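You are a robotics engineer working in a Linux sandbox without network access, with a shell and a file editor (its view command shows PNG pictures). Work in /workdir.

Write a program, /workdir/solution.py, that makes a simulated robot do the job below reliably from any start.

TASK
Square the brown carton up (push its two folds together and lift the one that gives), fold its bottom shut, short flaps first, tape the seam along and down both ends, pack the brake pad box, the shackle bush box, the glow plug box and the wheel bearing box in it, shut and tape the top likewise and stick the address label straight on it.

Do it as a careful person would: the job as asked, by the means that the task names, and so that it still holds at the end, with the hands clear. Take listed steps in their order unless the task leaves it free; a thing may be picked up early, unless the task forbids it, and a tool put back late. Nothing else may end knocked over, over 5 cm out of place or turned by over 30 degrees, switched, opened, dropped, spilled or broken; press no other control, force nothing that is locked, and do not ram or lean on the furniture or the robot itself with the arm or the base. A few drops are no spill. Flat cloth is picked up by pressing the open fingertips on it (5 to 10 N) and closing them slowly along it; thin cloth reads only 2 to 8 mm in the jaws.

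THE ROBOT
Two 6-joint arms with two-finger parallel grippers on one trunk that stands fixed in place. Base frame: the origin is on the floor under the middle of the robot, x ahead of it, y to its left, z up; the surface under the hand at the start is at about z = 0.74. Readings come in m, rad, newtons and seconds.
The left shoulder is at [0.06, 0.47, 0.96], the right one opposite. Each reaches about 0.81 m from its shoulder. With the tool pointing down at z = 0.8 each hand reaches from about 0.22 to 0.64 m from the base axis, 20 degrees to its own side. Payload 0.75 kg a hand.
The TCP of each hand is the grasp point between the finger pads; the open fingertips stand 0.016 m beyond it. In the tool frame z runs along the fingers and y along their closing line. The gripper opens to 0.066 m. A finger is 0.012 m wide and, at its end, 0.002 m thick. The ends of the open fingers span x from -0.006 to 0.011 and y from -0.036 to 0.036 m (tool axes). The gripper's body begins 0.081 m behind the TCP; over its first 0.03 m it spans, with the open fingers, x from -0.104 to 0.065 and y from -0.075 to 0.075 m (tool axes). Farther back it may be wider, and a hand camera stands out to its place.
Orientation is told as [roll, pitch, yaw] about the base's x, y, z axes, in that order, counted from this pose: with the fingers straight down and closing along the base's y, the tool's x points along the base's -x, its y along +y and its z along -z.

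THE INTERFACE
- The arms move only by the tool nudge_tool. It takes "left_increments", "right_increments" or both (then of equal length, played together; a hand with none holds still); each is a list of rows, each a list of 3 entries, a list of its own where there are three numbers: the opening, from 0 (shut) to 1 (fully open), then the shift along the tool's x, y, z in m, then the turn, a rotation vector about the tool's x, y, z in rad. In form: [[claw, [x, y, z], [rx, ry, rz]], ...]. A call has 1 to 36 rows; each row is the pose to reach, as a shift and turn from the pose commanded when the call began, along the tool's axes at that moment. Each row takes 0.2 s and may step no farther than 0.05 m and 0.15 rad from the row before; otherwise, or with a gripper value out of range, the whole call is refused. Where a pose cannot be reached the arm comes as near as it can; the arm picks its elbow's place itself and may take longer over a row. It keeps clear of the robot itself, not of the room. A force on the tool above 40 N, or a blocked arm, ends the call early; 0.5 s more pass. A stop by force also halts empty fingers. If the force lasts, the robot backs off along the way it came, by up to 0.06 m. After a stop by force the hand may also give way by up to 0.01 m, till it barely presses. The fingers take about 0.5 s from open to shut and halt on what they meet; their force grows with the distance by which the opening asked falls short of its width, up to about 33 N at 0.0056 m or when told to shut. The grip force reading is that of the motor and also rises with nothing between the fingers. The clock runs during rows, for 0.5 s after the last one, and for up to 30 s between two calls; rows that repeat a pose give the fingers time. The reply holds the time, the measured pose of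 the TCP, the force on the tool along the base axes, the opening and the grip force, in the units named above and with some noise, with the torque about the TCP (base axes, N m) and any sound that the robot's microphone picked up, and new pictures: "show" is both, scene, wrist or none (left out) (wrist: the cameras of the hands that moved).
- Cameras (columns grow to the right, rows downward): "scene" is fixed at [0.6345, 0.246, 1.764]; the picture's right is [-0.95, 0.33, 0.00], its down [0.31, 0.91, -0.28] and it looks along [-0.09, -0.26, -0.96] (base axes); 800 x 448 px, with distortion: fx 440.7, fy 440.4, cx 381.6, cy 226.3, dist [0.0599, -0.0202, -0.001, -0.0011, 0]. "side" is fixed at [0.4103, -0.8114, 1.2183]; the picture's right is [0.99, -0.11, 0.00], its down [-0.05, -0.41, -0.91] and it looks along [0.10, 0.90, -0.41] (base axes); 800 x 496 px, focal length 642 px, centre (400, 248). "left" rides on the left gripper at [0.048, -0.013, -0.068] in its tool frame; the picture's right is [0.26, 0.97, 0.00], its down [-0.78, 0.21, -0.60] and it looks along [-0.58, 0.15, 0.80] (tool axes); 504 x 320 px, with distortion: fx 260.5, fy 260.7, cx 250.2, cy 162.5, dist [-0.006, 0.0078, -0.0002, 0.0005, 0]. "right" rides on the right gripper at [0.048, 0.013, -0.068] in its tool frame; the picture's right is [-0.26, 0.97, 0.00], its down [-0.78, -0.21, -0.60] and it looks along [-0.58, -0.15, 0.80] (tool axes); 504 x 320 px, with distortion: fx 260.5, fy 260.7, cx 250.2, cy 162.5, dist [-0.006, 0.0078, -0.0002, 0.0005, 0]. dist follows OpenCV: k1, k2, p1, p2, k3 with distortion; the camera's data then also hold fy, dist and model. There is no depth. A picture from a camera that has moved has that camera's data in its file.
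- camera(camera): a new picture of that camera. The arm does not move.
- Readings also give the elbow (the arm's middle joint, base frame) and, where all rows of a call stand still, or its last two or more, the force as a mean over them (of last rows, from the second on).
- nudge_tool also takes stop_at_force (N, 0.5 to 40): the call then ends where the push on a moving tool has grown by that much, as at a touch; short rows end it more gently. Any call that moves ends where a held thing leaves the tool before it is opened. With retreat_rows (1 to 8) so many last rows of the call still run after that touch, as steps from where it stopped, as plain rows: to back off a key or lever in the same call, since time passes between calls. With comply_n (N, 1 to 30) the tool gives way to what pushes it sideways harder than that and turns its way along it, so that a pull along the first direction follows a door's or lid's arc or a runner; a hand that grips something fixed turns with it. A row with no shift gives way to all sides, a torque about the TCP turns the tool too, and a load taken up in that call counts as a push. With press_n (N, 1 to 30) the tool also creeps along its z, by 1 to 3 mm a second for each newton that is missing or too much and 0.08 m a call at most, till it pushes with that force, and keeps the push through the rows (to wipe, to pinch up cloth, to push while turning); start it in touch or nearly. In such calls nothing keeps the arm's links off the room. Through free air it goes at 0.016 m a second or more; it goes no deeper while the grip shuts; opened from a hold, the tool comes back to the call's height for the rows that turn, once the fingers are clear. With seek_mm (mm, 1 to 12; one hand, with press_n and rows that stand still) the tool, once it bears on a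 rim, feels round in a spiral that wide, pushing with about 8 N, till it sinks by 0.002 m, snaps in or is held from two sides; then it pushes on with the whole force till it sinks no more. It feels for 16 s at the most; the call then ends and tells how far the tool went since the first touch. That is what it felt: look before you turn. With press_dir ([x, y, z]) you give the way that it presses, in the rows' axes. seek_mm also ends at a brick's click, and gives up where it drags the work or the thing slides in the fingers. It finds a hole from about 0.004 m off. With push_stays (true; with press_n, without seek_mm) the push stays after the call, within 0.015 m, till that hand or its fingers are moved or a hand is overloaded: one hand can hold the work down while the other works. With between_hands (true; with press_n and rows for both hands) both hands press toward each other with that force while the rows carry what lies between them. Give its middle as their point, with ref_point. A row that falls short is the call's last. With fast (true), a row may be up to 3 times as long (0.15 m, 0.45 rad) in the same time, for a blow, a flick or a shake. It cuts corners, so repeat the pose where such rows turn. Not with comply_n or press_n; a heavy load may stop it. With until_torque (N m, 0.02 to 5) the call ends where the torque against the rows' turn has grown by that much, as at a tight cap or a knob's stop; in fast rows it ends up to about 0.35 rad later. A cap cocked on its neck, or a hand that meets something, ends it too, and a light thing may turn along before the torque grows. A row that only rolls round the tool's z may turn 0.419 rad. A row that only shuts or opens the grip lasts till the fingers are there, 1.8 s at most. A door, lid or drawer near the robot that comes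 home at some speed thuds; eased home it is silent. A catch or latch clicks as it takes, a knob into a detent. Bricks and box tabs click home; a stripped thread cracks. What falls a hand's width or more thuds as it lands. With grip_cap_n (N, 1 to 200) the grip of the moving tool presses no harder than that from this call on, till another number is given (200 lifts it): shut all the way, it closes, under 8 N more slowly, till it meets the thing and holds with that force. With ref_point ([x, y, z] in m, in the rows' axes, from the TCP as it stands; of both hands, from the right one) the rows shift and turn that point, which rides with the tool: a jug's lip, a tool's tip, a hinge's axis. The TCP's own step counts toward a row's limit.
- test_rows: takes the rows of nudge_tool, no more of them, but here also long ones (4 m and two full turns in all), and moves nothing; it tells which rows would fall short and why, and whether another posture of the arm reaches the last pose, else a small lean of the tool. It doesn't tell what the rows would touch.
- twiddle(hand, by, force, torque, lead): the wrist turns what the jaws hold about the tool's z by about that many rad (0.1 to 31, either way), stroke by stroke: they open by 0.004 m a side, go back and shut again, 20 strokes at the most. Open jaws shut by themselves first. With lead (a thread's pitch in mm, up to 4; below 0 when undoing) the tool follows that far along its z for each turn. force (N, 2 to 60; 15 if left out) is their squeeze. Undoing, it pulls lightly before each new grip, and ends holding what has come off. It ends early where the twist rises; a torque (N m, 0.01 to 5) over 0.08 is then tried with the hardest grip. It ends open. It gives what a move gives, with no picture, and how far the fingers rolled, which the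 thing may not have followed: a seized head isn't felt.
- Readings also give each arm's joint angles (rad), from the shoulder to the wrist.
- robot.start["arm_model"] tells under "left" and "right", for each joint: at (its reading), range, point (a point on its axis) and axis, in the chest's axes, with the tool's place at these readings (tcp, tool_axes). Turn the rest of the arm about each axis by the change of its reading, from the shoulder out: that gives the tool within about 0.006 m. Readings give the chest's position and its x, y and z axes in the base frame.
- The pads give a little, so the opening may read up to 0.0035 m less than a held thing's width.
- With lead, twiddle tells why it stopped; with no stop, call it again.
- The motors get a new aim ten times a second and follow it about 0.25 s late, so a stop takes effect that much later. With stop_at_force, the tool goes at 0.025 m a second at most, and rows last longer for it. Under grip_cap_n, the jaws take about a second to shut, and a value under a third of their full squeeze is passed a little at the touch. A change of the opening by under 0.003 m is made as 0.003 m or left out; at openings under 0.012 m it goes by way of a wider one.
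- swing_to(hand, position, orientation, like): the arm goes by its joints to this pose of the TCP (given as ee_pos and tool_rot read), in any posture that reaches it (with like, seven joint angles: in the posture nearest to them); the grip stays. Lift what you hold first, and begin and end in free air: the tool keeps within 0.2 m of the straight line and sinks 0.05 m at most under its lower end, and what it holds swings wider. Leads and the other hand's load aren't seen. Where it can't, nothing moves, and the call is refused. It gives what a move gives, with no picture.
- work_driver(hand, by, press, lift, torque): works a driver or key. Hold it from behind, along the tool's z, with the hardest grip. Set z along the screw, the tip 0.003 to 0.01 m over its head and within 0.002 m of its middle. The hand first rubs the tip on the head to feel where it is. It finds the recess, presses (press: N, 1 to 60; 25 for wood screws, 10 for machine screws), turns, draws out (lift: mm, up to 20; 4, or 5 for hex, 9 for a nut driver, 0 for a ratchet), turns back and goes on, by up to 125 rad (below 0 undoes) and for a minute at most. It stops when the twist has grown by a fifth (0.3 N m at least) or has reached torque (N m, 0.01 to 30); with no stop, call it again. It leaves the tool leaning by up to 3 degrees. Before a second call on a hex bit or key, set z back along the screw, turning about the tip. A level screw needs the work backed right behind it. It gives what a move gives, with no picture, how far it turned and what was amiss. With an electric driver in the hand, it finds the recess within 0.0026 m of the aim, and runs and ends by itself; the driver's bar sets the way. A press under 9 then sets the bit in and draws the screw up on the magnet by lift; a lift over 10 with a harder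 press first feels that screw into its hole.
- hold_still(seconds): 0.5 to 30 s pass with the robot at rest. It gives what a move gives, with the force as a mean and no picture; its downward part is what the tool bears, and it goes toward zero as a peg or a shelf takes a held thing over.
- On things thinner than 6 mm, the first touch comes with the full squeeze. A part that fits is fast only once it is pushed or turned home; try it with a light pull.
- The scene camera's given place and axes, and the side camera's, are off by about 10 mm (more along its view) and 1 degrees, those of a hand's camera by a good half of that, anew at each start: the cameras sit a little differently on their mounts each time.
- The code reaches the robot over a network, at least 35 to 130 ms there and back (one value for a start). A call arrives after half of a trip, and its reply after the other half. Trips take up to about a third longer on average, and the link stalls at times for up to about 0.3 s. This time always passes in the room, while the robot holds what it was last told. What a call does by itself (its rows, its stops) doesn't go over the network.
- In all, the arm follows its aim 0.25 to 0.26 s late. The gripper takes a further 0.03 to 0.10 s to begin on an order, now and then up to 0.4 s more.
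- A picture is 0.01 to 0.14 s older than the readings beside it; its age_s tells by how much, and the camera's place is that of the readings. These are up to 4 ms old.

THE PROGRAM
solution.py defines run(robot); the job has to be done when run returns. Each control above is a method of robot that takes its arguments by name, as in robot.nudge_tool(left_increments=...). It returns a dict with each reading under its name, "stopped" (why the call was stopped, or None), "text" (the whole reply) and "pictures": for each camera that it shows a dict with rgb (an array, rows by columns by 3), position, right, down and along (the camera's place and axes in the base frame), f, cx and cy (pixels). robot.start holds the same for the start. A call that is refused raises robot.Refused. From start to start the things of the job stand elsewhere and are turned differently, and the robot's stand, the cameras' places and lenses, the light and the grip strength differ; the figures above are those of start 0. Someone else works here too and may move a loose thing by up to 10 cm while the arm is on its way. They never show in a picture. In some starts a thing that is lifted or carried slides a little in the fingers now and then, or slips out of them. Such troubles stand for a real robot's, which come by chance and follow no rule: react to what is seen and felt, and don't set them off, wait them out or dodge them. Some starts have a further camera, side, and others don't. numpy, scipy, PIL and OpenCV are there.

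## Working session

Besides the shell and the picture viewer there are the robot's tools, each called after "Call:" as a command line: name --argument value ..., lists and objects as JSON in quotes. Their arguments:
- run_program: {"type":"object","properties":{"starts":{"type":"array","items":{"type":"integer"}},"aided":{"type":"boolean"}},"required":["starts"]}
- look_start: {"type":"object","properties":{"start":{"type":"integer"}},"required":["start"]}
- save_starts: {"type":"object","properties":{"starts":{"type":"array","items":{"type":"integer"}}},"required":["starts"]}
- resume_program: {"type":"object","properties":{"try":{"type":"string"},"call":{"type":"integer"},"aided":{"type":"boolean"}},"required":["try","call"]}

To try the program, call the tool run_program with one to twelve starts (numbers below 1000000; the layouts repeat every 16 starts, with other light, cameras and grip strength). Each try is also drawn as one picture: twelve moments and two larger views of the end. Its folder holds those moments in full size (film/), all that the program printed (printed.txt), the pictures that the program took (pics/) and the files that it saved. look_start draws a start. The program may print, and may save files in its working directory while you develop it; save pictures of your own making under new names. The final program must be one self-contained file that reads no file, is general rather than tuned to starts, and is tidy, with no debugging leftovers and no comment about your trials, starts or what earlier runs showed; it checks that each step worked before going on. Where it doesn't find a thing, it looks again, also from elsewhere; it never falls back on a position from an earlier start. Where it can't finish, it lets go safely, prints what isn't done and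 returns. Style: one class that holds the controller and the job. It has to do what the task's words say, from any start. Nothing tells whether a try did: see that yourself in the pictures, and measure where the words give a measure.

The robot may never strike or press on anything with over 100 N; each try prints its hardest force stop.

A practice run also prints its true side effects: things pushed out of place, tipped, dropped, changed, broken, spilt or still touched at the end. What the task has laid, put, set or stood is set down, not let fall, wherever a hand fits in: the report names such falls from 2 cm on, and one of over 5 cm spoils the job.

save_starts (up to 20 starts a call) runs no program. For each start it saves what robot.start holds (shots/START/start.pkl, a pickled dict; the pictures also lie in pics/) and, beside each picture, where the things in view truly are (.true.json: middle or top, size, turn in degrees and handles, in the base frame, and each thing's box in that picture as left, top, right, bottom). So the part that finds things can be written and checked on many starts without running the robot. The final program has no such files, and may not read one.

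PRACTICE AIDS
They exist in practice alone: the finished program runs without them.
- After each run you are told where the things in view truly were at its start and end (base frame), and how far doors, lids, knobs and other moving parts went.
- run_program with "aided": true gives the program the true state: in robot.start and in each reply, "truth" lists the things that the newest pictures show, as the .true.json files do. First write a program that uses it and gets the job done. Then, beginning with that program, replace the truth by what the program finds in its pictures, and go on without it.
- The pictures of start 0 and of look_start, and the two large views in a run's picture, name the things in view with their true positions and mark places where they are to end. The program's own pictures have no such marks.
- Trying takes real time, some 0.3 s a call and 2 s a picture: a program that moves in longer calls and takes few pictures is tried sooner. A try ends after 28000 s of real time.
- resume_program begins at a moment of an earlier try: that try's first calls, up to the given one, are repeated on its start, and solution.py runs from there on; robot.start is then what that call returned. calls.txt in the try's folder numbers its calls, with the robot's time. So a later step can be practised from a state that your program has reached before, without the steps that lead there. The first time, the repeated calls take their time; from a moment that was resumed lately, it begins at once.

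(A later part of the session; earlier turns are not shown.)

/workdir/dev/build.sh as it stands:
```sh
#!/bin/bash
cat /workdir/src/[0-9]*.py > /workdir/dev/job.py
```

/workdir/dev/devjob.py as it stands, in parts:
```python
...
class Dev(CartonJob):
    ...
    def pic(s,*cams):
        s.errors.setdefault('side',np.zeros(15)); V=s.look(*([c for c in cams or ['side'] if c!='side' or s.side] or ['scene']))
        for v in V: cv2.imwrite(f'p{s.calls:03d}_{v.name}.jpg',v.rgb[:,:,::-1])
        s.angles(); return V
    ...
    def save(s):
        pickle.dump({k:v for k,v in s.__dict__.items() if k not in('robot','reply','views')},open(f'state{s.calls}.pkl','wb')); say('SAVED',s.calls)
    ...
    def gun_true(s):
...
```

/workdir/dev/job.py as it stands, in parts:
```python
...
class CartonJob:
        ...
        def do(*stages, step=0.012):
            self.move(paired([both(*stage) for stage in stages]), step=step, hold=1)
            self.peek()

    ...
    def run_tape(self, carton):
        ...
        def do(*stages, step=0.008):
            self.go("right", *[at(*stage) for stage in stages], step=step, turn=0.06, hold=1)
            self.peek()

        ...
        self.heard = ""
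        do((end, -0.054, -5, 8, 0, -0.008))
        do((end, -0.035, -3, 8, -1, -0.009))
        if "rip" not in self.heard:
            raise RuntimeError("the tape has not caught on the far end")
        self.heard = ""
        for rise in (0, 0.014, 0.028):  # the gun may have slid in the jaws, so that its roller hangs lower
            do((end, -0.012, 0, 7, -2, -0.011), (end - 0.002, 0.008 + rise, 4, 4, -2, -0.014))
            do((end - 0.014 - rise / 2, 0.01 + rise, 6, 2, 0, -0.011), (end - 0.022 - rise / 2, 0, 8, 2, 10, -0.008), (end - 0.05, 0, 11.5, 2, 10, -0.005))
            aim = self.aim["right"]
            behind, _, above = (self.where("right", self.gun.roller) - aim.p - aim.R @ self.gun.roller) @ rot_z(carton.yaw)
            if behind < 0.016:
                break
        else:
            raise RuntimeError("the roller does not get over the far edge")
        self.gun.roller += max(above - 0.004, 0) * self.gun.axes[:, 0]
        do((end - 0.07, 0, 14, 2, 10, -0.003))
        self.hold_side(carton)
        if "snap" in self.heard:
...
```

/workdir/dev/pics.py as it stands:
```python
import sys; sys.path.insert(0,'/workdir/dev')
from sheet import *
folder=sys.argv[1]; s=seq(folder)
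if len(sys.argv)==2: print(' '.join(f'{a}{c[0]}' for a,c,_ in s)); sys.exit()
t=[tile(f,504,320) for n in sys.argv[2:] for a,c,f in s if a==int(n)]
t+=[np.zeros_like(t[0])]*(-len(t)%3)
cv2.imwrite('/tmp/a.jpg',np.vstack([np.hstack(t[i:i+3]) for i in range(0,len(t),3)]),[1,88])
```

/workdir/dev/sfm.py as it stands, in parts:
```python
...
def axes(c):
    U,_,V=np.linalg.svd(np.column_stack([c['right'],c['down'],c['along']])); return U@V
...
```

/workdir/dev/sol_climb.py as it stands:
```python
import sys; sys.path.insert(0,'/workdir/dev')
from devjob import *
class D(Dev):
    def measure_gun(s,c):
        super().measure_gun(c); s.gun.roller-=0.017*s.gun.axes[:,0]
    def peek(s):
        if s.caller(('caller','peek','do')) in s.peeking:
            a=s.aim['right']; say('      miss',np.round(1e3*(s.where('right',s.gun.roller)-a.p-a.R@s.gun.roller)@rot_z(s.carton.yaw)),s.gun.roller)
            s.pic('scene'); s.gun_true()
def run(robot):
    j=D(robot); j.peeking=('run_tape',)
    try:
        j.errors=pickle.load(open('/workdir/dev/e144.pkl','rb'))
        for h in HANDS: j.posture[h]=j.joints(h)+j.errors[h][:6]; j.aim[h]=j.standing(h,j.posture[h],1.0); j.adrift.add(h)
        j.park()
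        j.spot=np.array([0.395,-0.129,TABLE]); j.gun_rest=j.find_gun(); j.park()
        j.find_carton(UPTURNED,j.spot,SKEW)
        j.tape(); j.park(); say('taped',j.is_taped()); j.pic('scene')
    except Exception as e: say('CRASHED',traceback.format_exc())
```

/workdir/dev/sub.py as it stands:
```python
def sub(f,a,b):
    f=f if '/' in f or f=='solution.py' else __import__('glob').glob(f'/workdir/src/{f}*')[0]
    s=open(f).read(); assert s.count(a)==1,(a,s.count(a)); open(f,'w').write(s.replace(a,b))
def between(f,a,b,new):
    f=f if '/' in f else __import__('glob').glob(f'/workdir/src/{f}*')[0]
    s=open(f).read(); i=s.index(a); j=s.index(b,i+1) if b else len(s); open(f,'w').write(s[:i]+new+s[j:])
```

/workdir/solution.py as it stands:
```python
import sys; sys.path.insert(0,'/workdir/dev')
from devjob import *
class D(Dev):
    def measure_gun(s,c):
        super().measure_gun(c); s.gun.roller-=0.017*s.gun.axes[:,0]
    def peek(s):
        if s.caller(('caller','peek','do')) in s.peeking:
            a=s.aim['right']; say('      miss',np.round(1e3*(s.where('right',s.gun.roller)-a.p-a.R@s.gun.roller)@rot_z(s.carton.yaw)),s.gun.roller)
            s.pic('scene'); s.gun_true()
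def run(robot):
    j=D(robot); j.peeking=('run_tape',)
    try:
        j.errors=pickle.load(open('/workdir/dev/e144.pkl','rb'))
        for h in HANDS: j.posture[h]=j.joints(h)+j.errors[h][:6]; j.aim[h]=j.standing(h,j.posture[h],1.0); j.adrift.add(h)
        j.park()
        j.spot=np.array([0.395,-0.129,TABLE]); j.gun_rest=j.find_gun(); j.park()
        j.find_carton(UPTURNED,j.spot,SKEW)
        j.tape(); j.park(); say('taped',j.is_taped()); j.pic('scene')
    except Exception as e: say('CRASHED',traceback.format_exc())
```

Call:
resume_program --try "142_start144" --call 151 --aided true

```text
start 144: the program ran to its end; ended at 367 s after 40 calls; force stops 0; side effects: tape gun is still touched; carton back bottom is still touched; carton front bottom is still touched; picture: runs/144_start144/film.png
truly, at the start (base frame, m): brown carton middle [0.443, -0.035, 0.742], turned -93.0 degrees; brake pad box middle [0.378, 0.154, 0.759], turned -174.0 degrees; brown carton inside top [0.398, -0.033, 0.818], turned -93.0 degrees; shackle bush box middle [0.668, 0.313, 0.76], turned -154.0 degrees; glow plug box middle [0.472, 0.165, 0.752], turned -85.0 degrees; wheel bearing box middle [0.551, 0.189, 0.751], turned 22.0 degrees; address label middle [0.443, 0.309, 0.815], turned -83.0 degrees; brown carton back bottom flap middle [0.346, -0.18, 0.751], turned to 0.0 degrees (shut 90.0, open 0.0); brown carton front bottom flap middle [0.354, -0.03, 0.742], turned to 0.0 degrees (shut 90.0, open 0.0); brown carton left bottom flap middle [0.36, 0.004, 0.748], turned to 0.0 degrees (shut 90.0, open 0.0); brown carton right bottom flap middle [0.349, -0.215, 0.744], turned to -0.0 degrees (shut 90.0, open 0.0); brown carton back wall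 middle [0.435, -0.185, 0.751], turned to 178.0 degrees (shut 90.0, open 0.0); brown carton left wall middle [0.445, 0.0, 0.748], turned to 2.0 degrees (shut 90.0, open 0.0); brown carton right wall middle [0.433, -0.22, 0.744], turned to 2.0 degrees (shut 90.0, open 0.0); brown carton back top flap middle [0.524, -0.189, 0.751], turned to 0.0 degrees (shut 90.0, open 0.0); brown carton front top flap middle [0.532, -0.04, 0.742], turned to 0.0 degrees (shut 90.0, open 0.0)
truly, at the end (base frame, m): brown carton middle [0.376, -0.198, 0.866], turned -16.0 degrees; brake pad box middle [0.378, 0.154, 0.759], turned -174.0 degrees; brown carton inside top [0.398, -0.124, 0.911], turned -16.0 degrees; shackle bush box middle [0.668, 0.313, 0.76], turned -154.0 degrees; glow plug box middle [0.472, 0.165, 0.752], turned -85.0 degrees; wheel bearing box middle [0.551, 0.189, 0.751], turned 22.0 degrees; address label middle [0.443, 0.309, 0.815], turned -83.0 degrees; brown carton front bottom flap middle [0.387, -0.161, 0.917], turned to 90.3 degrees (shut 90.0, open 0.0); brown carton back bottom flap middle [0.413, -0.088, 0.917], turned to 90.3 degrees (shut 90.0, open 0.0); brown carton left bottom flap middle [0.329, -0.105, 0.913], turned to 90.0 degrees (shut 90.0, open 0.0); red tape gun middle [0.566, -0.173, 1.004], turned 38.0 degrees; brown carton right bottom flap middle [0.471, -0.144, 0.913], turned to 90.1 degrees (shut 90.0, open 0.0); brown carton back wall middle [0.424, -0.051, 0.866], turned to 92.0 degrees (shut 90.0, open 0.0); brown carton left wall middle [0.293, -0.093, 0.866], turned to 88.0 degrees (shut 90.0, open 0.0); brown carton right wall middle [0.508, -0.155, 0.866], turned to 88.0 degrees (shut 90.0, open 0.0); brown carton front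 top flap middle [0.377, -0.197, 0.778], turned to 1.0 degrees (shut 90.0, open 0.0)
truly, parts that move: brown carton back bottom flap turns from 90 (shut) to 0 (open) degrees: 0 at the start, -2.5 to 90.3 on the way, 90.3 at the end; brown carton front bottom flap turns from 90 (shut) to 0 (open) degrees: 0 at the start, 0 to 90.3 on the way, 90.3 at the end; brown carton left bottom flap turns from 90 (shut) to 0 (open) degrees: 0 at the start, 0 to 163.8 on the way, 90 at the end; brown carton right bottom flap turns from 90 (shut) to 0 (open) degrees: -0 at the start, -0 to 164 on the way, 90.1 at the end; brown carton back wall turns from 90 (shut) to 0 (open) degrees: 178 at the start, 45 to 178 on the way, 92 at the end; brown carton left wall turns from 90 (shut) to 0 (open) degrees: 2 at the start, 2 to 135 on the way, 88 at the end; brown carton right wall turns from 90 (shut) to 0 (open) degrees: 2 at the start, 2 to 135 on the way, 88 at the end; brown carton back top flap turns from 90 (shut) to 0 (open) degrees: 0 at the start, -0.2 to 1.5 on the way, 0.3 at the end
```

```bash
cd /workdir && cat runs/144_start144/log.txt | cut -c1-220 | tail -70; ls runs/144_start144 runs/144_start144/pics
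```

```text
3 t301 park l:[0.377,0.133,1.129] e[0,-1,3] F[1,-1,-2] o0.066 r:[0.372,-0.41,1.131] e[0,-1,3] F[5,0,3] o0.066
4 t303 find_gun r:[0.47,-0.613,1.056] e[0,-1,0] F[-5,3,-3] o0.066
   ~ find_gun lying_gun 3 [ 0.412 -0.405] 1 q0.87 ?
8 t306 park l:[0.377,0.133,1.13] e[0,-1,4] F[0,-1,-1] o0.066 r:[0.37,-0.408,1.127] e[-1,1,0] F[5,0,2] o0.066
   ~ find_carton standing_carton 3 [ 0.397 -0.128] -16 q0.85 err -3 -3 -0.4 shear 88/88 flaps 46/46 88/89 44/45 81/88
   ~ find_carton standing_carton 3 [ 0.397 -0.128] -16 q0.85 err -3 -3 -0.3 shear 88/88 flaps 46/46 87/89 45/45 81/88
12 t310 find_gun r:[0.471,-0.613,1.055] e[1,-1,-1] F[-6,2,-3] o0.066
   ~ find_gun lying_gun 3 [ 0.413 -0.403] -0 q0.88 ?
16 t314 take_gun r:[0.452,-0.403,0.848] e[-2,-1,-1] F[1,0,2] o0.050
   ~ confirm lying_gun 2 [ 0.413 -0.403] 0 q0.87 err -2 -2 0.4
19 t317 take_gun r:[0.454,-0.403,0.768] e[0,0,-1] F[1,0,2] o0.050
20 t320 take_gun r:[0.453,-0.403,0.767] e[-1,0,-2] F[1,1,4] o0.022
21 t324 take_gun r:[0.566,-0.406,0.962] e[0,-2,-4] F[0,1,-8] o0.022
22 t325 take_gun r:[0.566,-0.406,0.963] e[0,-2,-3] F[1,0,-7] o0.022
23 t327 take_gun r:[0.468,-0.395,1.092] e[2,2,-4] F[5,0,-4] o0.022
24 t330 measure_gun r:[0.395,-0.367,1.215] e[2,0,-2] F[6,1,0] o0.022
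25 t333 measure_gun r:[0.417,-0.123,1.216] e[0,2,-1] F[-6,-6,-10] o0.022
26 t336 measure_gun l:[0.48,0.101,1.038] e[1,1,-3] F[-2,1,1] o0.066
28 t343 measure_gun l:[0.222,0.043,1.103] e[0,-2,-2] F[2,-5,2] o0.066
     roller [ 0.431 -0.135  1.013] along 33 left -1 up 82 lean 15 d 50.2 gx.y 0.007 hp [-0.017  0.002 -0.029]
   ~ measure_gun held_gun 2 [-0.015 -0.035] 52 q0.58 roller [ 0.431 -0.135  1.017] d 51.6
30 t348 park l:[0.377,0.135,1.126] e[1,0,0] F[-6,3,-4] o0.066
31 t350 measure_gun r:[0.394,-0.368,1.215] e[1,0,-2] F[6,0,-1] o0.022
32 t356 hold_flaps l:[0.374,-0.122,1.015] e[0,-3,-1] F[-2,9,-1] o0.066
33 t359 hold_flaps l:[0.372,-0.122,0.932] e[-1,-3,3] F[1,-3,24] o0.066
34 t360 run_tape r:[0.401,-0.367,1.114] e[1,1,-1] F[6,-1,-2] o0.022
35 t364 run_tape r:[0.568,-0.164,1.056] e[-1,3,-1] F[-11,-4,-8] o0.022
      miss [-2.  2. -1.] [0.121 0.036 0.135]
     carton [ 0.4   -0.124  0.866] long [ 0.96 -0.28  0.  ] up [ 0. -0. -1.] shear 88.0 bb=90 fb=90 lb=90 rb=90 ft=1 res 0.001
     roller [ 0.531 -0.159  0.849] along 135 left 3 up -82 lean -1 d 51.6 gx.y 0.010 hp [-0.012  0.001 -0.025]
37 t365 run_tape r:[0.56,-0.165,1.055] e[-5,9,1] F[7,0,-1] o0.022
      miss [-13.   9.   2.] [0.121 0.036 0.135]
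     carton [ 0.4   -0.124  0.866] long [ 0.96 -0.28  0.  ] up [ 0. -0. -1.] shear 88.0 bb=90 fb=90 lb=90 rb=90 ft=1 res 0.001
     roller [ 0.521 -0.156  0.846] along 125 left 3 up -85 lean -2 d 52.0 gx.y -0.086 hp [-0.011  0.004 -0.023]
39 t367 run_tape r:[0.552,-0.164,1.073] e[-6,10,-2] F[6,-1,-8] o0.023
      miss [-17.   9.   0.] [0.121 0.036 0.135]
     carton [ 0.4   -0.124  0.866] long [ 0.96 -0.28  0.  ] up [ 0. -0. -1.] shear 88.0 bb=90 fb=90 lb=90 rb=90 ft=1 res 0.001
     roller [ 0.522 -0.15   0.862] along 124 left 9 up -69 lean 2 d 53.1 gx.y -0.099 hp [-0.01   0.006 -0.023]
CRASHED Traceback (most recent call last):
  File "solution.py", line 18, in run
    j.tape(); j.park(); say('taped',j.is_taped()); j.pic('scene')
    ~~~~~~^^
  File "/workdir/dev/job.py", line 1791, in tape
    self.run_tape(carton)
    ~~~~~~~~~~~~~^^^^^^^^
  File "/workdir/dev/job.py", line 1463, in run_tape
    raise RuntimeError("the tape has not caught on the far end")
RuntimeError: the tape has not caught on the far end

runs/144_start144:
calls.txt
film
film.png
log.txt
p036_scene.jpg
p038_scene.jpg
p040_scene.jpg
pics
printed.txt
rec007_lying_gun.pkl
rec011_standing_carton.pkl
rec015_lying_gun.pkl
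rec018_lying_gun.pkl
rec029_held_gun.pkl
solution.py

runs/144_start144/pics:
179_scene.json
179_scene.png
184_left.json
184_left.png
185_right.json
185_right.png
186_scene.json
186_scene.png
188_left.json
188_left.png
189_right.json
189_right.png
190_scene.json
190_scene.png
192_left.json
192_left.png
193_right.json
193_right.png
194_scene.json
194_scene.png
196_right.json
196_right.png
197_scene.json
197_scene.png
207_left.json
207_left.png
209_left.json
209_left.png
217_scene.json
217_scene.png
219_scene.json
219_scene.png
221_scene.json
221_scene.png
```

```bash
cd /workdir && python3 - <<'E'
import sys; sys.path.insert(0,'dev')
from sub import *
sub('64','''            do((end - 0.014 - rise / 2, 0.01 + rise, 6, 2, 0, -0.011), (end - 0.022 - rise / 2, 0, 8, 2, 10, -0.008), (end - 0.05, 0, 11.5, 2, 10, -0.005))
''','''            do((end - 0.014 - rise / 2, 0.01 + rise, 6, 2, 0, -0.011), (end - 0.022 - rise / 2, 0, 8, 2, 10, -0.008),
               (end - 0.05, 0, 11.5, 2, 10, -0.005))
''')
E
bash dev/build.sh; sed -i 's/0.017\*s.gun/0.008*s.gun/' solution.py; cp solution.py dev/sol_climb.py; grep -n "def gun_true" -A16 dev/devjob.py; diff <(sed -n '/def run_tape/,/def /p' dev/final_v142.py) <(sed -n '/def run_tape/,/def /p' dev/job.py)
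```

```text
100:    def gun_true(s):
101-        t=s.truth.get('red tape gun')
102-        if not t: return
103-        c=np.array(t['centre']); hp=np.array(t['handles'][0]); d=unit(c-hp); p,R=s.pose('right'); best=None
104-        for a in np.arange(-60,60,0.25):
105-            gy=-unit(R[:,1]-d*(R[:,1]@d)); gz=spin(d*rad(a))@np.cross(d,gy); e=abs(np.degrees(np.arccos(gz[2]))-t['tilt'])+0.15*abs(a)
106-            if best is None or e<best[0]: best=(e,gz)
107-        gz=best[1]; gx=spin(-gz*np.arctan2(0.018,0.093))@d; gy=np.cross(gz,gx); ro=hp+0.235*gx-0.033*gy; g=R.T@gx
108-        k=carton_truth(s.truth); rel=''
109-        if k: e=k.R[:,0]*np.sign(k.R[0,0]); rel='along %.0f left %.0f up %.0f'%(1e3*(ro-k.centre)@e,1e3*(ro-k.centre)@np.cross(Z,e),1e3*((ro-k.centre)[2]-0.0645))
110-        say('     roller',ro,rel,'lean %.0f'%np.degrees(np.arctan2(np.hypot(*gx[:2])*np.sign(gx[0]),-gx[2])),'d %.1f'%np.degrees(np.arctan2(g[2],g[0])),'gx.y %.3f'%g[1],'hp',R.T@(hp-p)); return R.T@(hp-p),R.T@np.column_stack([gx,gy,gz])
111-    def show_boxes(s):
112-        if any(n in BOXES for n in s.truth): say('     ',*[f"{n[:5]} {t['centre']} {t['yaw']:.0f} t{t['tilt']}" for n,t in s.truth.items() if n in BOXES])
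113-    def withdraw(s):
114-        say('WITHDRAW',s.calls); s.pic('scene'); super().withdraw()
115-    def all(s,first=0,last=99):
116-        for i,step in list(enumerate(s.steps()))[first:last]:
```

Call:
resume_program --try "142_start144" --call 151 --aided true

```text
start 144: the program ran to its end; ended at 448 s after 85 calls; force stops 0; side effects: none; picture: runs/145_start144/film.png
truly, at the start (base frame, m): brown carton middle [0.443, -0.035, 0.742], turned -93.0 degrees; brake pad box middle [0.378, 0.154, 0.759], turned -174.0 degrees; brown carton inside top [0.398, -0.033, 0.818], turned -93.0 degrees; shackle bush box middle [0.668, 0.313, 0.76], turned -154.0 degrees; glow plug box middle [0.472, 0.165, 0.752], turned -85.0 degrees; wheel bearing box middle [0.551, 0.189, 0.751], turned 22.0 degrees; address label middle [0.443, 0.309, 0.815], turned -83.0 degrees; brown carton back bottom flap middle [0.346, -0.18, 0.751], turned to 0.0 degrees (shut 90.0, open 0.0); brown carton front bottom flap middle [0.354, -0.03, 0.742], turned to 0.0 degrees (shut 90.0, open 0.0); brown carton left bottom flap middle [0.36, 0.004, 0.748], turned to 0.0 degrees (shut 90.0, open 0.0); brown carton right bottom flap middle [0.349, -0.215, 0.744], turned to -0.0 degrees (shut 90.0, open 0.0); brown carton back wall middle [0.435, -0.185, 0.751], turned to 178.0 degrees (shut 90.0, open 0.0); brown carton left wall middle [0.445, 0.0, 0.748], turned to 2.0 degrees (shut 90.0, open 0.0); brown carton right wall middle [0.433, -0.22, 0.744], turned to 2.0 degrees (shut 90.0, open 0.0); brown carton back top flap middle [0.524, -0.189, 0.751], turned to 0.0 degrees (shut 90.0, open 0.0); brown carton front top flap middle [0.532, -0.04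, 0.742], turned to 0.0 degrees (shut 90.0, open 0.0)
truly, at the end (base frame, m): brown carton middle [0.377, -0.198, 0.866], turned -16.0 degrees; brake pad box middle [0.378, 0.154, 0.759], turned -174.0 degrees; brown carton inside top [0.398, -0.124, 0.911], turned -16.0 degrees; shackle bush box middle [0.668, 0.313, 0.76], turned -154.0 degrees; glow plug box middle [0.472, 0.165, 0.752], turned -85.0 degrees; wheel bearing box middle [0.551, 0.189, 0.751], turned 22.0 degrees; address label middle [0.443, 0.309, 0.815], turned -83.0 degrees; brown carton back bottom flap middle [0.413, -0.088, 0.917], turned to 90.3 degrees (shut 90.0, open 0.0); brown carton back wall middle [0.424, -0.051, 0.866], turned to 91.9 degrees (shut 90.0, open 0.0); brown carton front bottom flap middle [0.387, -0.161, 0.917], turned to 90.2 degrees (shut 90.0, open 0.0); brown carton left bottom flap middle [0.329, -0.105, 0.913], turned to 90.1 degrees (shut 90.0, open 0.0); brown carton right bottom flap middle [0.471, -0.144, 0.913], turned to 90.4 degrees (shut 90.0, open 0.0); brown carton left wall middle [0.293, -0.094, 0.866], turned to 88.1 degrees (shut 90.0, open 0.0); seventeen millimetre socket middle [0.367, -0.479, 0.76], turned -90.0 degrees; brown carton right wall middle [0.508, -0.155, 0.866], turned to 88.1 degrees (shut 90.0, open 0.0); red tape gun middle [0.505, -0.39, 0.769], turned -4.0 degrees
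truly, parts that move: brown carton back bottom flap turns from 90 (shut) to 0 (open) degrees: 0 at the start, 0 to 90.3 on the way, 90.3 at the end; brown carton front bottom flap turns from 90 (shut) to 0 (open) degrees: 0 at the start, 0 to 90.4 on the way, 90.2 at the end; brown carton left bottom flap turns from 90 (shut) to 0 (open) degrees: 0 at the start, 0 to 90.4 on the way, 90.1 at the end; brown carton right bottom flap turns from 90 (shut) to 0 (open) degrees: -0 at the start, -0 to 90.4 on the way, 90.4 at the end; brown carton back wall turns from 90 (shut) to 0 (open) degrees: 178 at the start, 91.9 to 178 on the way, 91.9 at the end; brown carton left wall turns from 90 (shut) to 0 (open) degrees: 2 at the start, 2 to 88.1 on the way, 88.1 at the end; brown carton right wall turns from 90 (shut) to 0 (open) degrees: 2 at the start, 2 to 88.1 on the way, 88.1 at the end; brown carton back top flap turns from 90 (shut) to 0 (open) degrees: 0 at the start, 0 to 0.3 on the way, 0.3 at the end
```

```bash
cd /workdir && cat runs/145_start144/log.txt | cut -c1-200 | grep -v "^     carton" | sed -n '22,90p'; grep -n "def run_tape" -A45 dev/final_v142.py
```

```text
30 t347 park l:[0.377,0.134,1.126] e[1,0,0] F[-6,4,-4] o0.066
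31 t350 measure_gun r:[0.394,-0.368,1.215] e[1,0,-2] F[6,0,0] o0.022
32 t355 hold_flaps l:[0.374,-0.121,1.016] e[0,-1,0] F[-3,8,-1] o0.066
33 t358 hold_flaps l:[0.374,-0.123,0.931] e[0,-3,3] F[3,-9,25] o0.066
34 t360 run_tape r:[0.398,-0.368,1.124] e[1,0,-1] F[5,1,-2] o0.022
35 t364 run_tape r:[0.569,-0.166,1.068] e[-1,2,-1] F[-11,-4,-8] o0.022
      miss [-1.  2. -1.] [0.131 0.036 0.141]
     roller [ 0.53  -0.167  0.867] along 137 left -4 up -63 lean -1 d 49.3 gx.y 0.007 hp [-0.017  0.001 -0.03 ]
37 t365 run_tape r:[0.56,-0.167,1.067] e[-5,8,2] F[4,-2,-3] o0.022 heard: rip
      miss [-14.   9.   4.] [0.131 0.036 0.141]
     roller [ 0.519 -0.159  0.866] along 124 left -0 up -64 lean -2 d 50.0 gx.y -0.076 hp [-0.016  0.004 -0.029]
39 t366 run_tape r:[0.554,-0.166,1.086] e[-5,8,0] F[14,0,-3] o0.023 heard: rip
      miss [-17.   9.   2.] [0.131 0.036 0.141]
     roller [ 0.518 -0.16   0.883] along 123 left -1 up -48 lean 0 d 49.8 gx.y -0.090 hp [-0.016  0.006 -0.028]
41 t369 run_tape r:[0.525,-0.161,1.135] e[-8,11,2] F[11,2,0] o0.022 heard: rip
      miss [-18.  11.   3.] [0.131 0.036 0.141]
     roller [ 0.507 -0.163  0.929] along 113 left -7 up -2 lean 5 d 49.5 gx.y -0.044 hp [-0.015  0.004 -0.028]
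43 t372 run_tape r:[0.463,-0.143,1.136] e[-2,0,10] F[6,2,11] o0.022 heard: rip, rip
      miss [-1.  3. 10.] [0.131 0.036 0.141]
     roller [ 0.47  -0.152  0.93 ] along 75 left -6 up -0 lean 12 d 49.1 gx.y 0.002 hp [-0.016  0.002 -0.028]
45 t374 run_tape r:[0.435,-0.133,1.136] e[-2,0,5] F[4,1,10] o0.022 heard: rip
      miss [-2.  2.  4.] [0.134 0.036 0.146]
     roller [ 0.449 -0.144  0.93 ] along 53 left -5 up -1 lean 14 d 49.3 gx.y 0.001 hp [-0.016  0.002 -0.028]
47 t376 hold_side l:[0.353,-0.112,0.957] e[-2,3,-6] F[0,-1,-4] o0.066
48 t377 hold_side l:[0.385,-0.017,0.961] e[3,2,-2] F[4,-7,-1] o0.000
50 t386 hold_side l:[0.423,-0.037,0.959] e[-1,0,0] F[-6,5,0] o0.000
51 t389 hold_side l:[0.418,-0.059,0.93] e[0,-1,3] F[5,-6,24] o0.000
53 t397 run_tape r:[0.181,-0.049,1.091] e[-1,-2,-6] F[1,-3,5] o0.023
      miss [-5. -4. -9.] [0.134 0.036 0.146]
     roller [ 0.3   -0.099  0.929] along -103 left -4 up -2 lean 49 d 48.8 gx.y -0.096 hp [-0.015  0.007 -0.027]
55 t400 run_tape r:[0.12,-0.037,1.08] e[-3,0,1] F[2,-5,-5] o0.022
      miss [-4.  1. -0.] [0.134 0.036 0.146]
     roller [ 0.253 -0.083  0.927] along -153 left -1 up -4 lean 53 d 49.8 gx.y -0.008 hp [-0.014  0.004 -0.028]
57 t403 run_tape r:[0.126,-0.035,1.02] e[-1,1,-1] F[-10,7,-3] o0.022 heard: rip
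      miss [1. 1. 1.] [0.134 0.036 0.146]
     roller [ 0.276 -0.093  0.889] along -128 left -5 up -41 lean 61 d 48.3 gx.y 0.050 hp [-0.016  0.002 -0.028]
59 t404 run_tape r:[0.127,-0.034,1.001] e[-1,0,-1] F[-9,2,1] o0.022 heard: rip
      miss [2. 1. 2.] [0.134 0.036 0.146]
     roller [ 0.277 -0.092  0.869] along -127 left -3 up -61 lean 61 d 48.3 gx.y 0.054 hp [-0.015  0.002 -0.028]
61 t407 run_tape r:[0.184,-0.05,1.046] e[7,-2,-2] F[-5,4,-7] o0.023 heard: snap
      miss [12. -3.  2.] [0.134 0.036 0.146]
     roller [ 0.273 -0.093  0.864] along -131 left -5 up -66 lean 38 d 48.8 gx.y 0.118 hp [-0.015 -0.002 -0.028]
63 t409 run_tape r:[0.212,-0.058,1.064] e[5,0,-1] F[-6,3,-6] o0.023
      miss [12. -0.  2.] [0.134 0.036 0.146]
     roller [ 0.27  -0.092  0.867] along -134 left -5 up -63 lean 28 d 47.7 gx.y 0.124 hp [-0.016 -0.002 -0.027]
65 t413 run_tape r:[0.191,-0.055,1.145] e[0,2,-2] F[-1,1,-8] o0.023
      miss [ 1.  1. -2.] [0.134 0.036 0.146]
     roller [ 0.213 -0.073  0.939] along -194 left -2 up 8 lean 17 d 49.7 gx.y 0.108 hp [-0.014 -0.002 -0.028]
67 t416 run_tape r:[0.264,-0.306,1.211] e[2,1,0] F[3,1,0] o0.023
68 t421 put_gun_back r:[0.459,-0.398,1.096] e[0,-1,-1] F[-7,0,-8] o0.022
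69 t423 put_gun_back r:[0.56,-0.405,0.965] e[1,-1,-1] F[-9,-1,-6] o0.023
70 t424 put_gun_back r:[0.559,-0.404,0.927] e[0,-1,1] F[1,0,-2] o0.023
71 t428 put_gun_back r:[0.446,-0.406,0.768] e[-1,-2,-1] F[1,0,1] o0.022
72 t430 put_gun_back r:[0.446,-0.407,0.768] e[-1,-3,-1] F[0,0,0] o0.049
73 t432 put_gun_back r:[0.447,-0.405,0.888] e[0,-1,-1] F[0,1,-3] o0.049
74 t434 tape l:[0.417,-0.015,0.984] e[0,2,-4] F[5,-5,-1] o0.000
76 t440 park l:[0.377,0.133,1.126] e[0,-1,0] F[2,-1,-1] o0.066 r:[0.373,-0.408,1.128] e[1,1,1] F[0,0,-3] o0.066
   ~ find_carton standing_carton 3 [ 0.398 -0.126] -17 q0.81 err -3 -2 -0.7 shear 89/88 flaps 75/90 83/90 76/90 83/90
80 t444 look_round l:[0.247,0.023,1.181] e[-1,-1,-1] F[-3,8,-6] o0.066 r:[0.541,-0.279,1.178] e[1,-1,-2] F[-8,-3,-6] o0.066
84 t447 park l:[0.377,0.134,1.124] e[1,0,-2] F[5,-6,4] o0.066 r:[0.371,-0.406,1.129] e[0,2,1] F[5,1,3] o0.066
   ~tape [0.6, 0.6, 0.6, 0.7, 0.7, 0.7, 0.7, 0.7, 0.7, 0.6, 0.6] views [0.7, 0.6, 0.6, 0.8, -0.1, 0.6]
   ~tape [0.7, 0.7, 0.7] views [nan, nan, nan, nan, 0.7, nan]
   ~tape [0.6, 0.7, 0.7] views [nan, nan, nan, 0.6, nan, nan]
taped True
1432:    def run_tape(self, carton):
1433-        end, at = LONG / 2 + 0.0135, partial(self.gun_goal, carton)
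1434-
1435-        def do(*stages, step=0.008):
1436-            self.go("right", *[at(*stage) for stage in stages], step=step, turn=0.06, hold=1)
1437-
1438-        approach = [at(end - 0.04, 0.0, 15, aside=-0.24), at(end + 0.02, -0.04, 2, aside=-0.13), at(end + 0.015, -0.054, -1)]
1439-        self.begin({"right": approach + [at(0, 0, 16), at(-end, -0.052, 62)]})
1440-        self.go("right", *approach, step=0.02, turn=0.08, hold=1)
1441-        # The soft shoulder lets the roller stray sideways under load, so the stages aim off by as much.
1442-        self.heard = ""
1443-        do((end, -0.054, -5, 8, 0, -0.008))
1444-        do((end, -0.035, -3, 8, -1, -0.009))
1445-        if "rip" not in self.heard:
1446-            raise RuntimeError("the tape has not caught on the far end")
1447-        self.heard = ""
1448-        do((end, -0.012, 0, 7, -2, -0.011), (end - 0.002, 0.008, 4, 4, -2, -0.014))
1449-        do((end - 0.014, 0.01, 6, 2, 0, -0.011), (end - 0.022, 0, 8, 2, 10, -0.008), (end - 0.07, 0, 14, 2, 10, -0.003))
1450-        self.hold_side(carton)
1451-        if "snap" in self.heard:
1452-            raise RuntimeError("the tape has parted")
1453-        do((0.02, 0, 16, 2, 10), (-0.04, 0, 20, 2, 10, 0.003), (-end + 0.01, 0, 44, 1, 10, 0.007))
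1454-        do((-end - 0.012, 0.002, 47, 1, 3, 0.003), (-end - 0.028, 0, 52, 1, 0))
1455-        do((-end - 0.02, -0.022, 60, 0, 1), (-end - 0.008, -0.031, 62, 0, 1), (-end, -0.032, 62, -7, 1, 0.002))
1456-        do((-end, -0.052, 62, -7, 2, 0.004))
1457-        do((-end, -0.052, 42, -7, 2, 0.004))
1458-        do((-end, -0.052, 32, -7, 2, 0.004))
1459-        do((-end - 0.045, -0.052, 32), (-end - 0.05, 0.02, 22))
1460-        self.go("right", at(-end - 0.04, 0.075, 15, aside=-0.03), at(-0.06, 0.08, 15, aside=-0.22))
1461-
1462-    # ---- Turning over
1463-
1464-    def flip_goal(self, hand, centre, height, yaw, roll, lean, gap=0.0, push=17):
1465-        """The waypoint that sets a hand's fingertips on a long wall of the rolling carton."""
1466-        out, up = SIDE[hand] * rot_z(yaw) @ Y, rot_z(yaw) @ rot_y(rad(roll)) @ Z
1467-        point = at_height(centre, height) + out * (SHORT / 2 + 0.0015 + gap + TIP[0] * abs(np.sin(rad(lean))))
1468-        return goal(point, tool(out * np.cos(rad(lean)) + up * np.sin(rad(lean)), up), float(hand == "right"), -push * out, TIP)
1469-
1470-    def clamp(self, centre, height, yaw, roll, lean, *press):
1471-        return (self.flip_goal("left", centre, height, yaw, 0, 50, *press),
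1472-                self.flip_goal("right", centre, height, yaw, roll, lean, *press))
1473-
1474-    def slide(self, carton, place, yaw, later=()):
1475-        """Slides the upturned carton to a place between both hands, in postures that serve for the later stages too."""
1476-        reach = [self.clamp(carton.centre, height, carton.yaw, 0, 40, gap, 0)
1477-                 for height, gap in ((0.953, 0.05), (0.856, 0.02), (0.856, 0.004))]
```

```bash
cd /workdir && python3 - <<'E'
s=open('solution.py').read()
s=s.replace("super().measure_gun(c); s.gun.roller-=0.008*s.gun.axes[:,0]","super().measure_gun(c); s.n=0")
s=s.replace("            s.pic('scene'); s.gun_true()","            s.pic('scene'); s.gun_true(); s.n+=1\n            if s.n==3: s.gun.roller-=0.02*s.gun.axes[:,0]")
open('solution.py','w').write(s)
E
cat solution.py | head -12; for s in 156 157 158; do echo == $s; cat runs/142_start$s/printed.txt; done; cat src/70_pack.py
```

```text
import sys; sys.path.insert(0,'/workdir/dev')
from devjob import *
class D(Dev):
    def measure_gun(s,c):
        super().measure_gun(c); s.n=0
    def peek(s):
        if s.caller(('caller','peek','do')) in s.peeking:
            a=s.aim['right']; say('      miss',np.round(1e3*(s.where('right',s.gun.roller)-a.p-a.R@s.gun.roller)@rot_z(s.carton.yaw)),s.gun.roller)
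            s.pic('scene'); s.gun_true(); s.n+=1
            if s.n==3: s.gun.roller-=0.02*s.gun.axes[:,0]
def run(robot):
    j=D(robot); j.peeking=('run_tape',)
== 156
pack the brake pad box: the brake pad box is not in the jaws
The carton is packed, taped and labelled.
== 157
pack the shackle bush box: the shackle bush box is not in the jaws
The carton is packed, taped and labelled.
== 158
pack the glow plug box: the glow plug box is not in the jaws
The carton is packed, taped and labelled.

    # ---- Packing

    def grasps(self, hand, box, blocks, most_lean, most_depth):
        """Ways to take a lying box from above that keep clear of the blocks, the best first."""
        options = []
        for across in (0, 1):
            length, width, height = box.size[1 - across], box.size[across], box.size[2]
            for side, pitch, roll, offset, depth, play in product(
                    (1, -1), (0, 10, -10, 20, -20, 30, -30, 40, -40), (0, 8, -8, 16, -16, 24, -24),
                    (0, 0.012, -0.012, 0.024, -0.024), (most_depth, 0.012), (0.022, 0.011)):
                if width < OPENING - 0.008 and abs(offset) < length / 2 - 0.015 and np.hypot(pitch, roll) <= most_lean:
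                    cost = abs(pitch) / 15 + abs(roll) / 6 + abs(offset) / 0.01 - depth / 0.008 - play / 0.011
                    options.append((cost, across, side, pitch, roll, offset, min(depth, height - 0.004), play))
        for _, across, side, pitch, roll, offset, depth, play in sorted(options):
            along = side * box.axes[:, 1 - across]
            level = tool(slant(along, pitch), along)
            R, width = spin(rad(roll) * along) @ level, box.size[across] / np.cos(rad(roll)) + play
            point = box.centre + offset * along + (box.size[2] / 2 - depth) * Z
            grasp = goal(point, R, min(1, width / OPENING), by=TIP)
            if not postures(hand, grasp.p, R):
                continue
            grasp.p += max(0, TABLE + 0.002 - (grasp.p + hand_points(width) @ R.T)[:, 2].min()) * Z
            over = shifted(grasp, (0.04 + box.size[2]) * unit(Z - R[:, 2]))
            way = [self.within_reach(hand, shifted(over, 0.04 * Z + 0.035 * R[:, 0])), over, grasp]
            if hand_clearance(way, blocks) > 0.003 and self.plan(hand, way)[1] > 0.05:
                held = goal(point, level, by=TIP)
                yield SimpleNamespace(hand=hand, way=way, width=box.size[across],
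                                      box=block(level.T @ (box.centre - held.p), level.T @ box.axes, box.size))

    def holding(self, grasp, box, lift=0.0, grip=0):
        """The waypoint that brings the grasped box to where `box` lies."""
        return goal(box.centre + lift * Z, box.axes @ grasp.box.axes.T, grip, by=grasp.box.centre)

    def plan_packing(self, name, box, blocks):
        """The right hand's grasp that takes a box into its slot, and that slot."""
        along, height = SLOTS[name]
        axes = rot_z(self.carton.yaw)
        centre = at_height(self.carton.centre, FLOOR + height + box.size[2] / 2) + along * axes[:, 0]
        for grasp in self.grasps("right", box, blocks, 10, 0.016):
            for quarters in range(4):
                slot = block(centre, axes @ rot_z(quarters * np.pi / 2), box.size)
                way = [self.holding(grasp, slot, 0.1), self.holding(grasp, slot)]
                if abs(way[1].R[:, 1] @ axes[:, 0]) > 0.9 and way[1].R[1, 0] * grasp.way[2].R[1, 0] > 0 and self.plan("right", way)[1] > 0.05:
                    return grasp, slot
        return None

    def plan_relay(self, name, box, blocks):
        """A grasp of either hand that takes a box to a free place from which the right hand can pack it, and that place."""
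        places = [block([x, y, TABLE + box.size[2] / 2], rot_z(rad(yaw)), box.size)
                  for x, y, yaw in sorted(product(np.arange(0.29, 0.5, 0.03), np.arange(-0.07, 0.06, 0.02), (90, 60, 120, 30, 150, 0)),
                                          key=lambda p: np.hypot(p[0] - 0.35, p[1] - 0.01) + abs(p[2] - 90) / 1000)]
        outlines = [footprint(place.centre, np.arctan2(*place.axes[1::-1, 0]), *box.size[:2]) for place in places]
        free = (place for place, outline in zip(places, outlines)
                if outline[:, 0].min() > self.edge + 0.008 and clearance(outline, blocks) > 0.015)
        places = list(islice((place for place in free if self.plan_packing(name, place, blocks)), 12))
        for hand in HANDS:
            for grasp in islice(self.grasps(hand, box, blocks, 45, 0.024), 60):
                for place, half in product(places, (0, 1)):
                    place = block(place.centre, place.axes @ rot_z(half * np.pi), box.size)
                    way = [self.holding(grasp, place, lift, grasp.width / OPENING + 0.14) for lift in (0.07, 0)]
                    if self.plan(hand, way)[1] > 0.05 and hand_clearance(way, blocks) > 0.006:
                        return grasp, place
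        raise RuntimeError(f"the {name} is out of reach")

    def raised(self, hand, w, height):
        return self.within_reach(hand, shifted(w, max(0, height - w.p[2]) * Z))

    def pick(self, name, grasp, height):
        """Looks at a box from close by, corrects the grasp by what that shows, takes the box and lifts it."""
        hand, box = grasp.hand, self.boxes[name]
        self.begin({hand: [self.raised(hand, grasp.way[0], height)] + grasp.way})
        self.go(hand, grasp.way[0], hold=1)
        model = partial(lying_box, size=box.size, colour=BOX_COLOURS[name])
        start = [*box.centre[:2], np.arctan2(*box.axes[1::-1, 0]), TABLE]
        seen = box_found(fit(self.look(hand), model, start, [0.016, 0.016, 0.2, 0], 300, BOX_COLOURS[name] + " white"))
        if seen.quality < 0.6:
            raise RuntimeError(f"the {name} is not where it was")
        turn = seen.axes @ box.axes.T
        over, down = (goal(seen.centre + turn @ (w.p - box.centre), turn @ w.R, w.grip) for w in grasp.way[1:])
        self.go(hand, over, down, step=0.015, hold=1)
        if self.pose(hand)[0][2] > down.p[2] + 0.008:
            raise RuntimeError(f"the jaws have not come down round the {name}")
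        self.grip(hand, 0)
        self.peek()
        if not self.holds(hand, grasp.width):
            raise RuntimeError(f"the {name} is not in the jaws")
        back = [shifted(w, ZERO, 0) for w in (self.raised(hand, over, height), over, down)]
        self.carried = SimpleNamespace(hand=hand, width=grasp.width, back=back)
        self.go(hand, *back[1::-1], step=0.02)

    def set_down(self, hand, above, near, down):
        self.begin({hand: [above, near, down]})
        self.go(hand, near, step=0.02)
        with suppress(RuntimeError):  # the box has come to rest early
            self.go(hand, shifted(down, -0.001 * Z), step=0.008, hold=1)
        self.peek()
        self.carried = None
        self.grip(hand, min(1, (self.opening(hand) + 0.009) / OPENING), hold=2)
        self.go(hand, *[shifted(w, ZERO, self.aim[hand].grip) for w in (near, above)], step=0.02)

    def move_box(self, name):
        """Takes a box one stage on: into the carton if the right hand reaches it, else to where it does."""
        box = self.boxes[name]
        blocks = self.surroundings(name) + open_carton_blocks(self.carton)
        packing = self.plan_packing(name, box, blocks)
        grasp, place = packing or self.plan_relay(name, box, blocks)
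        height = 0.96 if packing else 0.9
        self.pick(name, grasp, height)
        down = self.holding(grasp, place)
        self.set_down(grasp.hand, self.raised(grasp.hand, down, height), shifted(down, 0.025 * Z), down)
        self.boxes[name] = place
        if not packing:
            self.park(grasp.hand)
        return bool(packing)
```

Call:
resume_program --try "142_start144" --call 151 --aided true

```text
start 144: the program ran to its end; ended at 456 s after 89 calls; force stops 0; side effects: none; picture: runs/146_start144/film.png
truly, at the start (base frame, m): brown carton middle [0.443, -0.035, 0.742], turned -93.0 degrees; brake pad box middle [0.378, 0.154, 0.759], turned -174.0 degrees; brown carton inside top [0.398, -0.033, 0.818], turned -93.0 degrees; shackle bush box middle [0.668, 0.313, 0.76], turned -154.0 degrees; glow plug box middle [0.472, 0.165, 0.752], turned -85.0 degrees; wheel bearing box middle [0.551, 0.189, 0.751], turned 22.0 degrees; address label middle [0.443, 0.309, 0.815], turned -83.0 degrees; brown carton back bottom flap middle [0.346, -0.18, 0.751], turned to 0.0 degrees (shut 90.0, open 0.0); brown carton front bottom flap middle [0.354, -0.03, 0.742], turned to 0.0 degrees (shut 90.0, open 0.0); brown carton left bottom flap middle [0.36, 0.004, 0.748], turned to 0.0 degrees (shut 90.0, open 0.0); brown carton right bottom flap middle [0.349, -0.215, 0.744], turned to -0.0 degrees (shut 90.0, open 0.0); brown carton back wall middle [0.435, -0.185, 0.751], turned to 178.0 degrees (shut 90.0, open 0.0); brown carton left wall middle [0.445, 0.0, 0.748], turned to 2.0 degrees (shut 90.0, open 0.0); brown carton right wall middle [0.433, -0.22, 0.744], turned to 2.0 degrees (shut 90.0, open 0.0); brown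 carton back top flap middle [0.524, -0.189, 0.751], turned to 0.0 degrees (shut 90.0, open 0.0); brown carton front top flap middle [0.532, -0.04, 0.742], turned to 0.0 degrees (shut 90.0, open 0.0)
truly, at the end (base frame, m): brown carton middle [0.372, -0.196, 0.866], turned -16.0 degrees; brake pad box middle [0.378, 0.154, 0.759], turned -174.0 degrees; brown carton inside top [0.393, -0.123, 0.911], turned -16.0 degrees; shackle bush box middle [0.668, 0.313, 0.76], turned -154.0 degrees; glow plug box middle [0.472, 0.165, 0.752], turned -85.0 degrees; wheel bearing box middle [0.551, 0.189, 0.751], turned 22.0 degrees; address label middle [0.443, 0.309, 0.815], turned -83.0 degrees; brown carton back bottom flap middle [0.409, -0.087, 0.917], turned to 90.3 degrees (shut 90.0, open 0.0); brown carton back wall middle [0.42, -0.05, 0.866], turned to 92.0 degrees (shut 90.0, open 0.0); brown carton left bottom flap middle [0.325, -0.104, 0.913], turned to 90.2 degrees (shut 90.0, open 0.0); brown carton front bottom flap middle [0.382, -0.16, 0.917], turned to 90.2 degrees (shut 90.0, open 0.0); brown carton right bottom flap middle [0.467, -0.143, 0.913], turned to 90.5 degrees (shut 90.0, open 0.0); brown carton left wall middle [0.289, -0.092, 0.866], turned to 88.0 degrees (shut 90.0, open 0.0); seventeen millimetre socket middle [0.367, -0.479, 0.76], turned -90.0 degrees; brown carton right wall middle [0.503, -0.155, 0.866], turned to 88.0 degrees (shut 90.0, open 0.0); fifteen millimetre socket middle [0.367, -0.535, 0.76], turned -90.0 degrees
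truly, parts that move: brown carton back bottom flap turns from 90 (shut) to 0 (open) degrees: 0 at the start, 0 to 90.4 on the way, 90.3 at the end; brown carton front bottom flap turns from 90 (shut) to 0 (open) degrees: 0 at the start, 0 to 90.4 on the way, 90.2 at the end; brown carton left bottom flap turns from 90 (shut) to 0 (open) degrees: 0 at the start, 0 to 90.6 on the way, 90.2 at the end; brown carton right bottom flap turns from 90 (shut) to 0 (open) degrees: -0 at the start, -0 to 90.7 on the way, 90.5 at the end; brown carton back wall turns from 90 (shut) to 0 (open) degrees: 178 at the start, 91.9 to 178 on the way, 92 at the end; brown carton left wall turns from 90 (shut) to 0 (open) degrees: 2 at the start, 2 to 88.1 on the way, 88 at the end; brown carton right wall turns from 90 (shut) to 0 (open) degrees: 2 at the start, 2 to 88.1 on the way, 88 at the end; brown carton back top flap turns from 90 (shut) to 0 (open) degrees: 0 at the start, 0 to 0.3 on the way, 0.3 at the end
```

```bash
cd /workdir && cat runs/146_start144/log.txt | cut -c1-200 | grep -v "^     carton" | sed -n '32,90p' | grep -v "put_gun\|park"; python3 dev/pics.py runs/142_start156 290 302 306; cp /tmp/a.jpg /tmp/a1.jpg;  python3 dev/pics.py runs/142_start157 330 340 343; cp /tmp/a.jpg /tmp/a2.jpg; python3 dev/pics.py runs/142_start158 347 357 360; cp /tmp/a.jpg /tmp/a3.jpg; python3 -c "
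from PIL import Image
ims=[Image.open(f'/tmp/a{i}.jpg') for i in (1,2,3)]
print([i.size for i in ims])
W=max(i.size[0] for i in ims); H=sum(i.size[1] for i in ims)
o=Image.new('RGB',(W,H)); y=0
for i in ims: o.paste(i,(0,y)); y+=i.size[1]
o.save('/tmp/a.jpg')"
```

```text
     roller [ 0.518 -0.164  0.869] along 124 left -5 up -62 lean -3 d 50.1 gx.y -0.076 hp [-0.015  0.004 -0.026]
39 t366 run_tape r:[0.556,-0.166,1.09] e[-4,7,-3] F[8,-1,-7] o0.022 heard: rip
      miss [-16.   8.  -0.] [0.132 0.036 0.15 ]
     roller [ 0.517 -0.16   0.886] along 122 left -1 up -45 lean -1 d 51.0 gx.y -0.079 hp [-0.014  0.005 -0.026]
41 t368 run_tape r:[0.527,-0.162,1.119] e[-8,10,-1] F[11,4,0] o0.022
      miss [-16.   9.  -0.] [0.119 0.035 0.134]
     roller [ 0.515 -0.164  0.911] along 122 left -5 up -20 lean 7 d 50.9 gx.y -0.070 hp [-0.014  0.005 -0.026]
43 t372 run_tape r:[0.482,-0.158,1.093] e[14,-15,-20] F[15,1,-1] o0.023
      miss [ 18. -20. -19.] [0.119 0.035 0.134]
     roller [ 0.507 -0.183  0.887] along 123 left -25 up -44 lean 18 d 51.2 gx.y -0.102 hp [-0.014  0.005 -0.026]
45 t376 run_tape r:[0.525,-0.16,1.137] e[-10,12,3] F[4,1,-6] o0.022
      miss [-20.  11.   4.] [0.119 0.035 0.134]
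     roller [ 0.504 -0.156  0.928] along 113 left -0 up -2 lean 4 d 51.5 gx.y -0.025 hp [-0.013  0.003 -0.026]
47 t379 run_tape r:[0.467,-0.144,1.136] e[-1,0,23] F[5,1,18] o0.022 heard: rip
      miss [ 8.  7. 23.] [0.119 0.035 0.134]
     roller [ 0.494 -0.157  0.929] along 104 left -3 up -1 lean 18 d 48.9 gx.y -0.057 hp [-0.015  0.004 -0.025]
49 t381 run_tape r:[0.436,-0.132,1.136] e[-1,1,4] F[5,1,8] o0.023 heard: rip
      miss [-2.  3.  4.] [0.131 0.036 0.149]
     roller [ 0.468 -0.149  0.93 ] along 76 left -3 up -1 lean 20 d 49.6 gx.y -0.089 hp [-0.015  0.005 -0.024]
51 t383 hold_side l:[0.354,-0.112,0.957] e[-1,2,-6] F[2,-6,-1] o0.066
52 t384 hold_side l:[0.383,-0.018,0.962] e[1,0,-1] F[3,-7,-1] o0.000
54 t393 hold_side l:[0.424,-0.036,0.96] e[0,0,0] F[-5,4,2] o0.000
55 t396 hold_side l:[0.419,-0.059,0.93] e[1,-2,3] F[4,-5,23] o0.000
57 t404 run_tape r:[0.183,-0.05,1.092] e[1,-1,-4] F[2,-2,6] o0.023
      miss [-3. -1. -7.] [0.131 0.036 0.149]
     roller [ 0.307 -0.096  0.929] along -93 left 0 up -2 lean 49 d 49.9 gx.y -0.101 hp [-0.014  0.008 -0.024]
59 t407 run_tape r:[0.12,-0.039,1.079] e[-2,0,-1] F[1,-4,-6] o0.022 heard: rip
      miss [-3.  0. -1.] [0.131 0.036 0.149]
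     roller [ 0.254 -0.086  0.92 ] along -147 left -4 up -11 lean 52 d 50.6 gx.y 0.014 hp [-0.012  0.003 -0.024]
61 t410 run_tape r:[0.124,-0.038,1.022] e[-2,1,1] F[-11,8,-5] o0.022 heard: rip
      miss [-2.  2.  2.] [0.131 0.036 0.149]
     roller [ 0.27  -0.093  0.881] along -129 left -7 up -50 lean 57 d 48.6 gx.y 0.098 hp [-0.014  0.    -0.025]
63 t412 run_tape r:[0.125,-0.037,1.001] e[-3,0,0] F[-9,3,1] o0.022 heard: rip
      miss [-1.  1.  2.] [0.131 0.036 0.149]
     roller [ 0.271 -0.093  0.86 ] along -129 left -7 up -71 lean 58 d 48.1 gx.y 0.101 hp [-0.014 -0.    -0.024]
65 t414 run_tape r:[0.18,-0.051,1.047] e[3,0,-2] F[-6,4,-7] o0.023 heard: snap
      miss [ 7. -1.  1.] [0.131 0.036 0.149]
     roller [ 0.269 -0.095  0.86 ] along -130 left -8 up -71 lean 37 d 48.3 gx.y 0.120 hp [-0.014 -0.001 -0.024]
67 t416 run_tape r:[0.208,-0.059,1.066] e[1,1,1] F[-7,1,-6] o0.023
      miss [6. 1. 3.] [0.131 0.036 0.149]
     roller [ 0.264 -0.091  0.866] along -135 left -6 up -65 lean 27 d 48.3 gx.y 0.126 hp [-0.014 -0.002 -0.024]
69 t421 run_tape r:[0.19,-0.059,1.147] e[0,0,-1] F[0,2,-6] o0.023
      miss [ 0. -1. -1.] [0.131 0.036 0.149]
     roller [ 0.214 -0.075  0.937] along -188 left -4 up 6 lean 17 d 51.3 gx.y 0.101 hp [-0.011 -0.001 -0.024]
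71 t424 run_tape r:[0.264,-0.31,1.21] e[0,-1,-1] F[3,2,1] o0.022
78 t442 tape l:[0.418,-0.017,0.983] e[0,0,-4] F[8,-6,0] o0.000
   ~ find_carton standing_carton 3 [ 0.394 -0.125] -18 q0.78 err -2 -2 -1.4 shear 88/88 flaps 75/90 83/90 91/90 84/90
84 t452 look_round l:[0.244,0.024,1.18] e[0,-1,-1] F[-2,8,-6] o0.066 r:[0.536,-0.275,1.18] e[0,2,0] F[-7,-2,-4] o0.066
   ~tape [0.6, 0.6, 0.6, 0.6, 0.7, 0.7, 0.7, 0.7, 0.7, 0.6, 0.6] views [0.7, 0.6, 0.6, 0.8, -0.1, 0.6]
   ~tape [0.6, 0.7, 0.6] views [nan, nan, nan, nan, 0.6, nan]
   ~tape [0.7, 0.7, 0.6] views [nan, nan, nan, 0.7, nan, nan]
[(1512, 320), (1512, 320), (1512, 320)]
```

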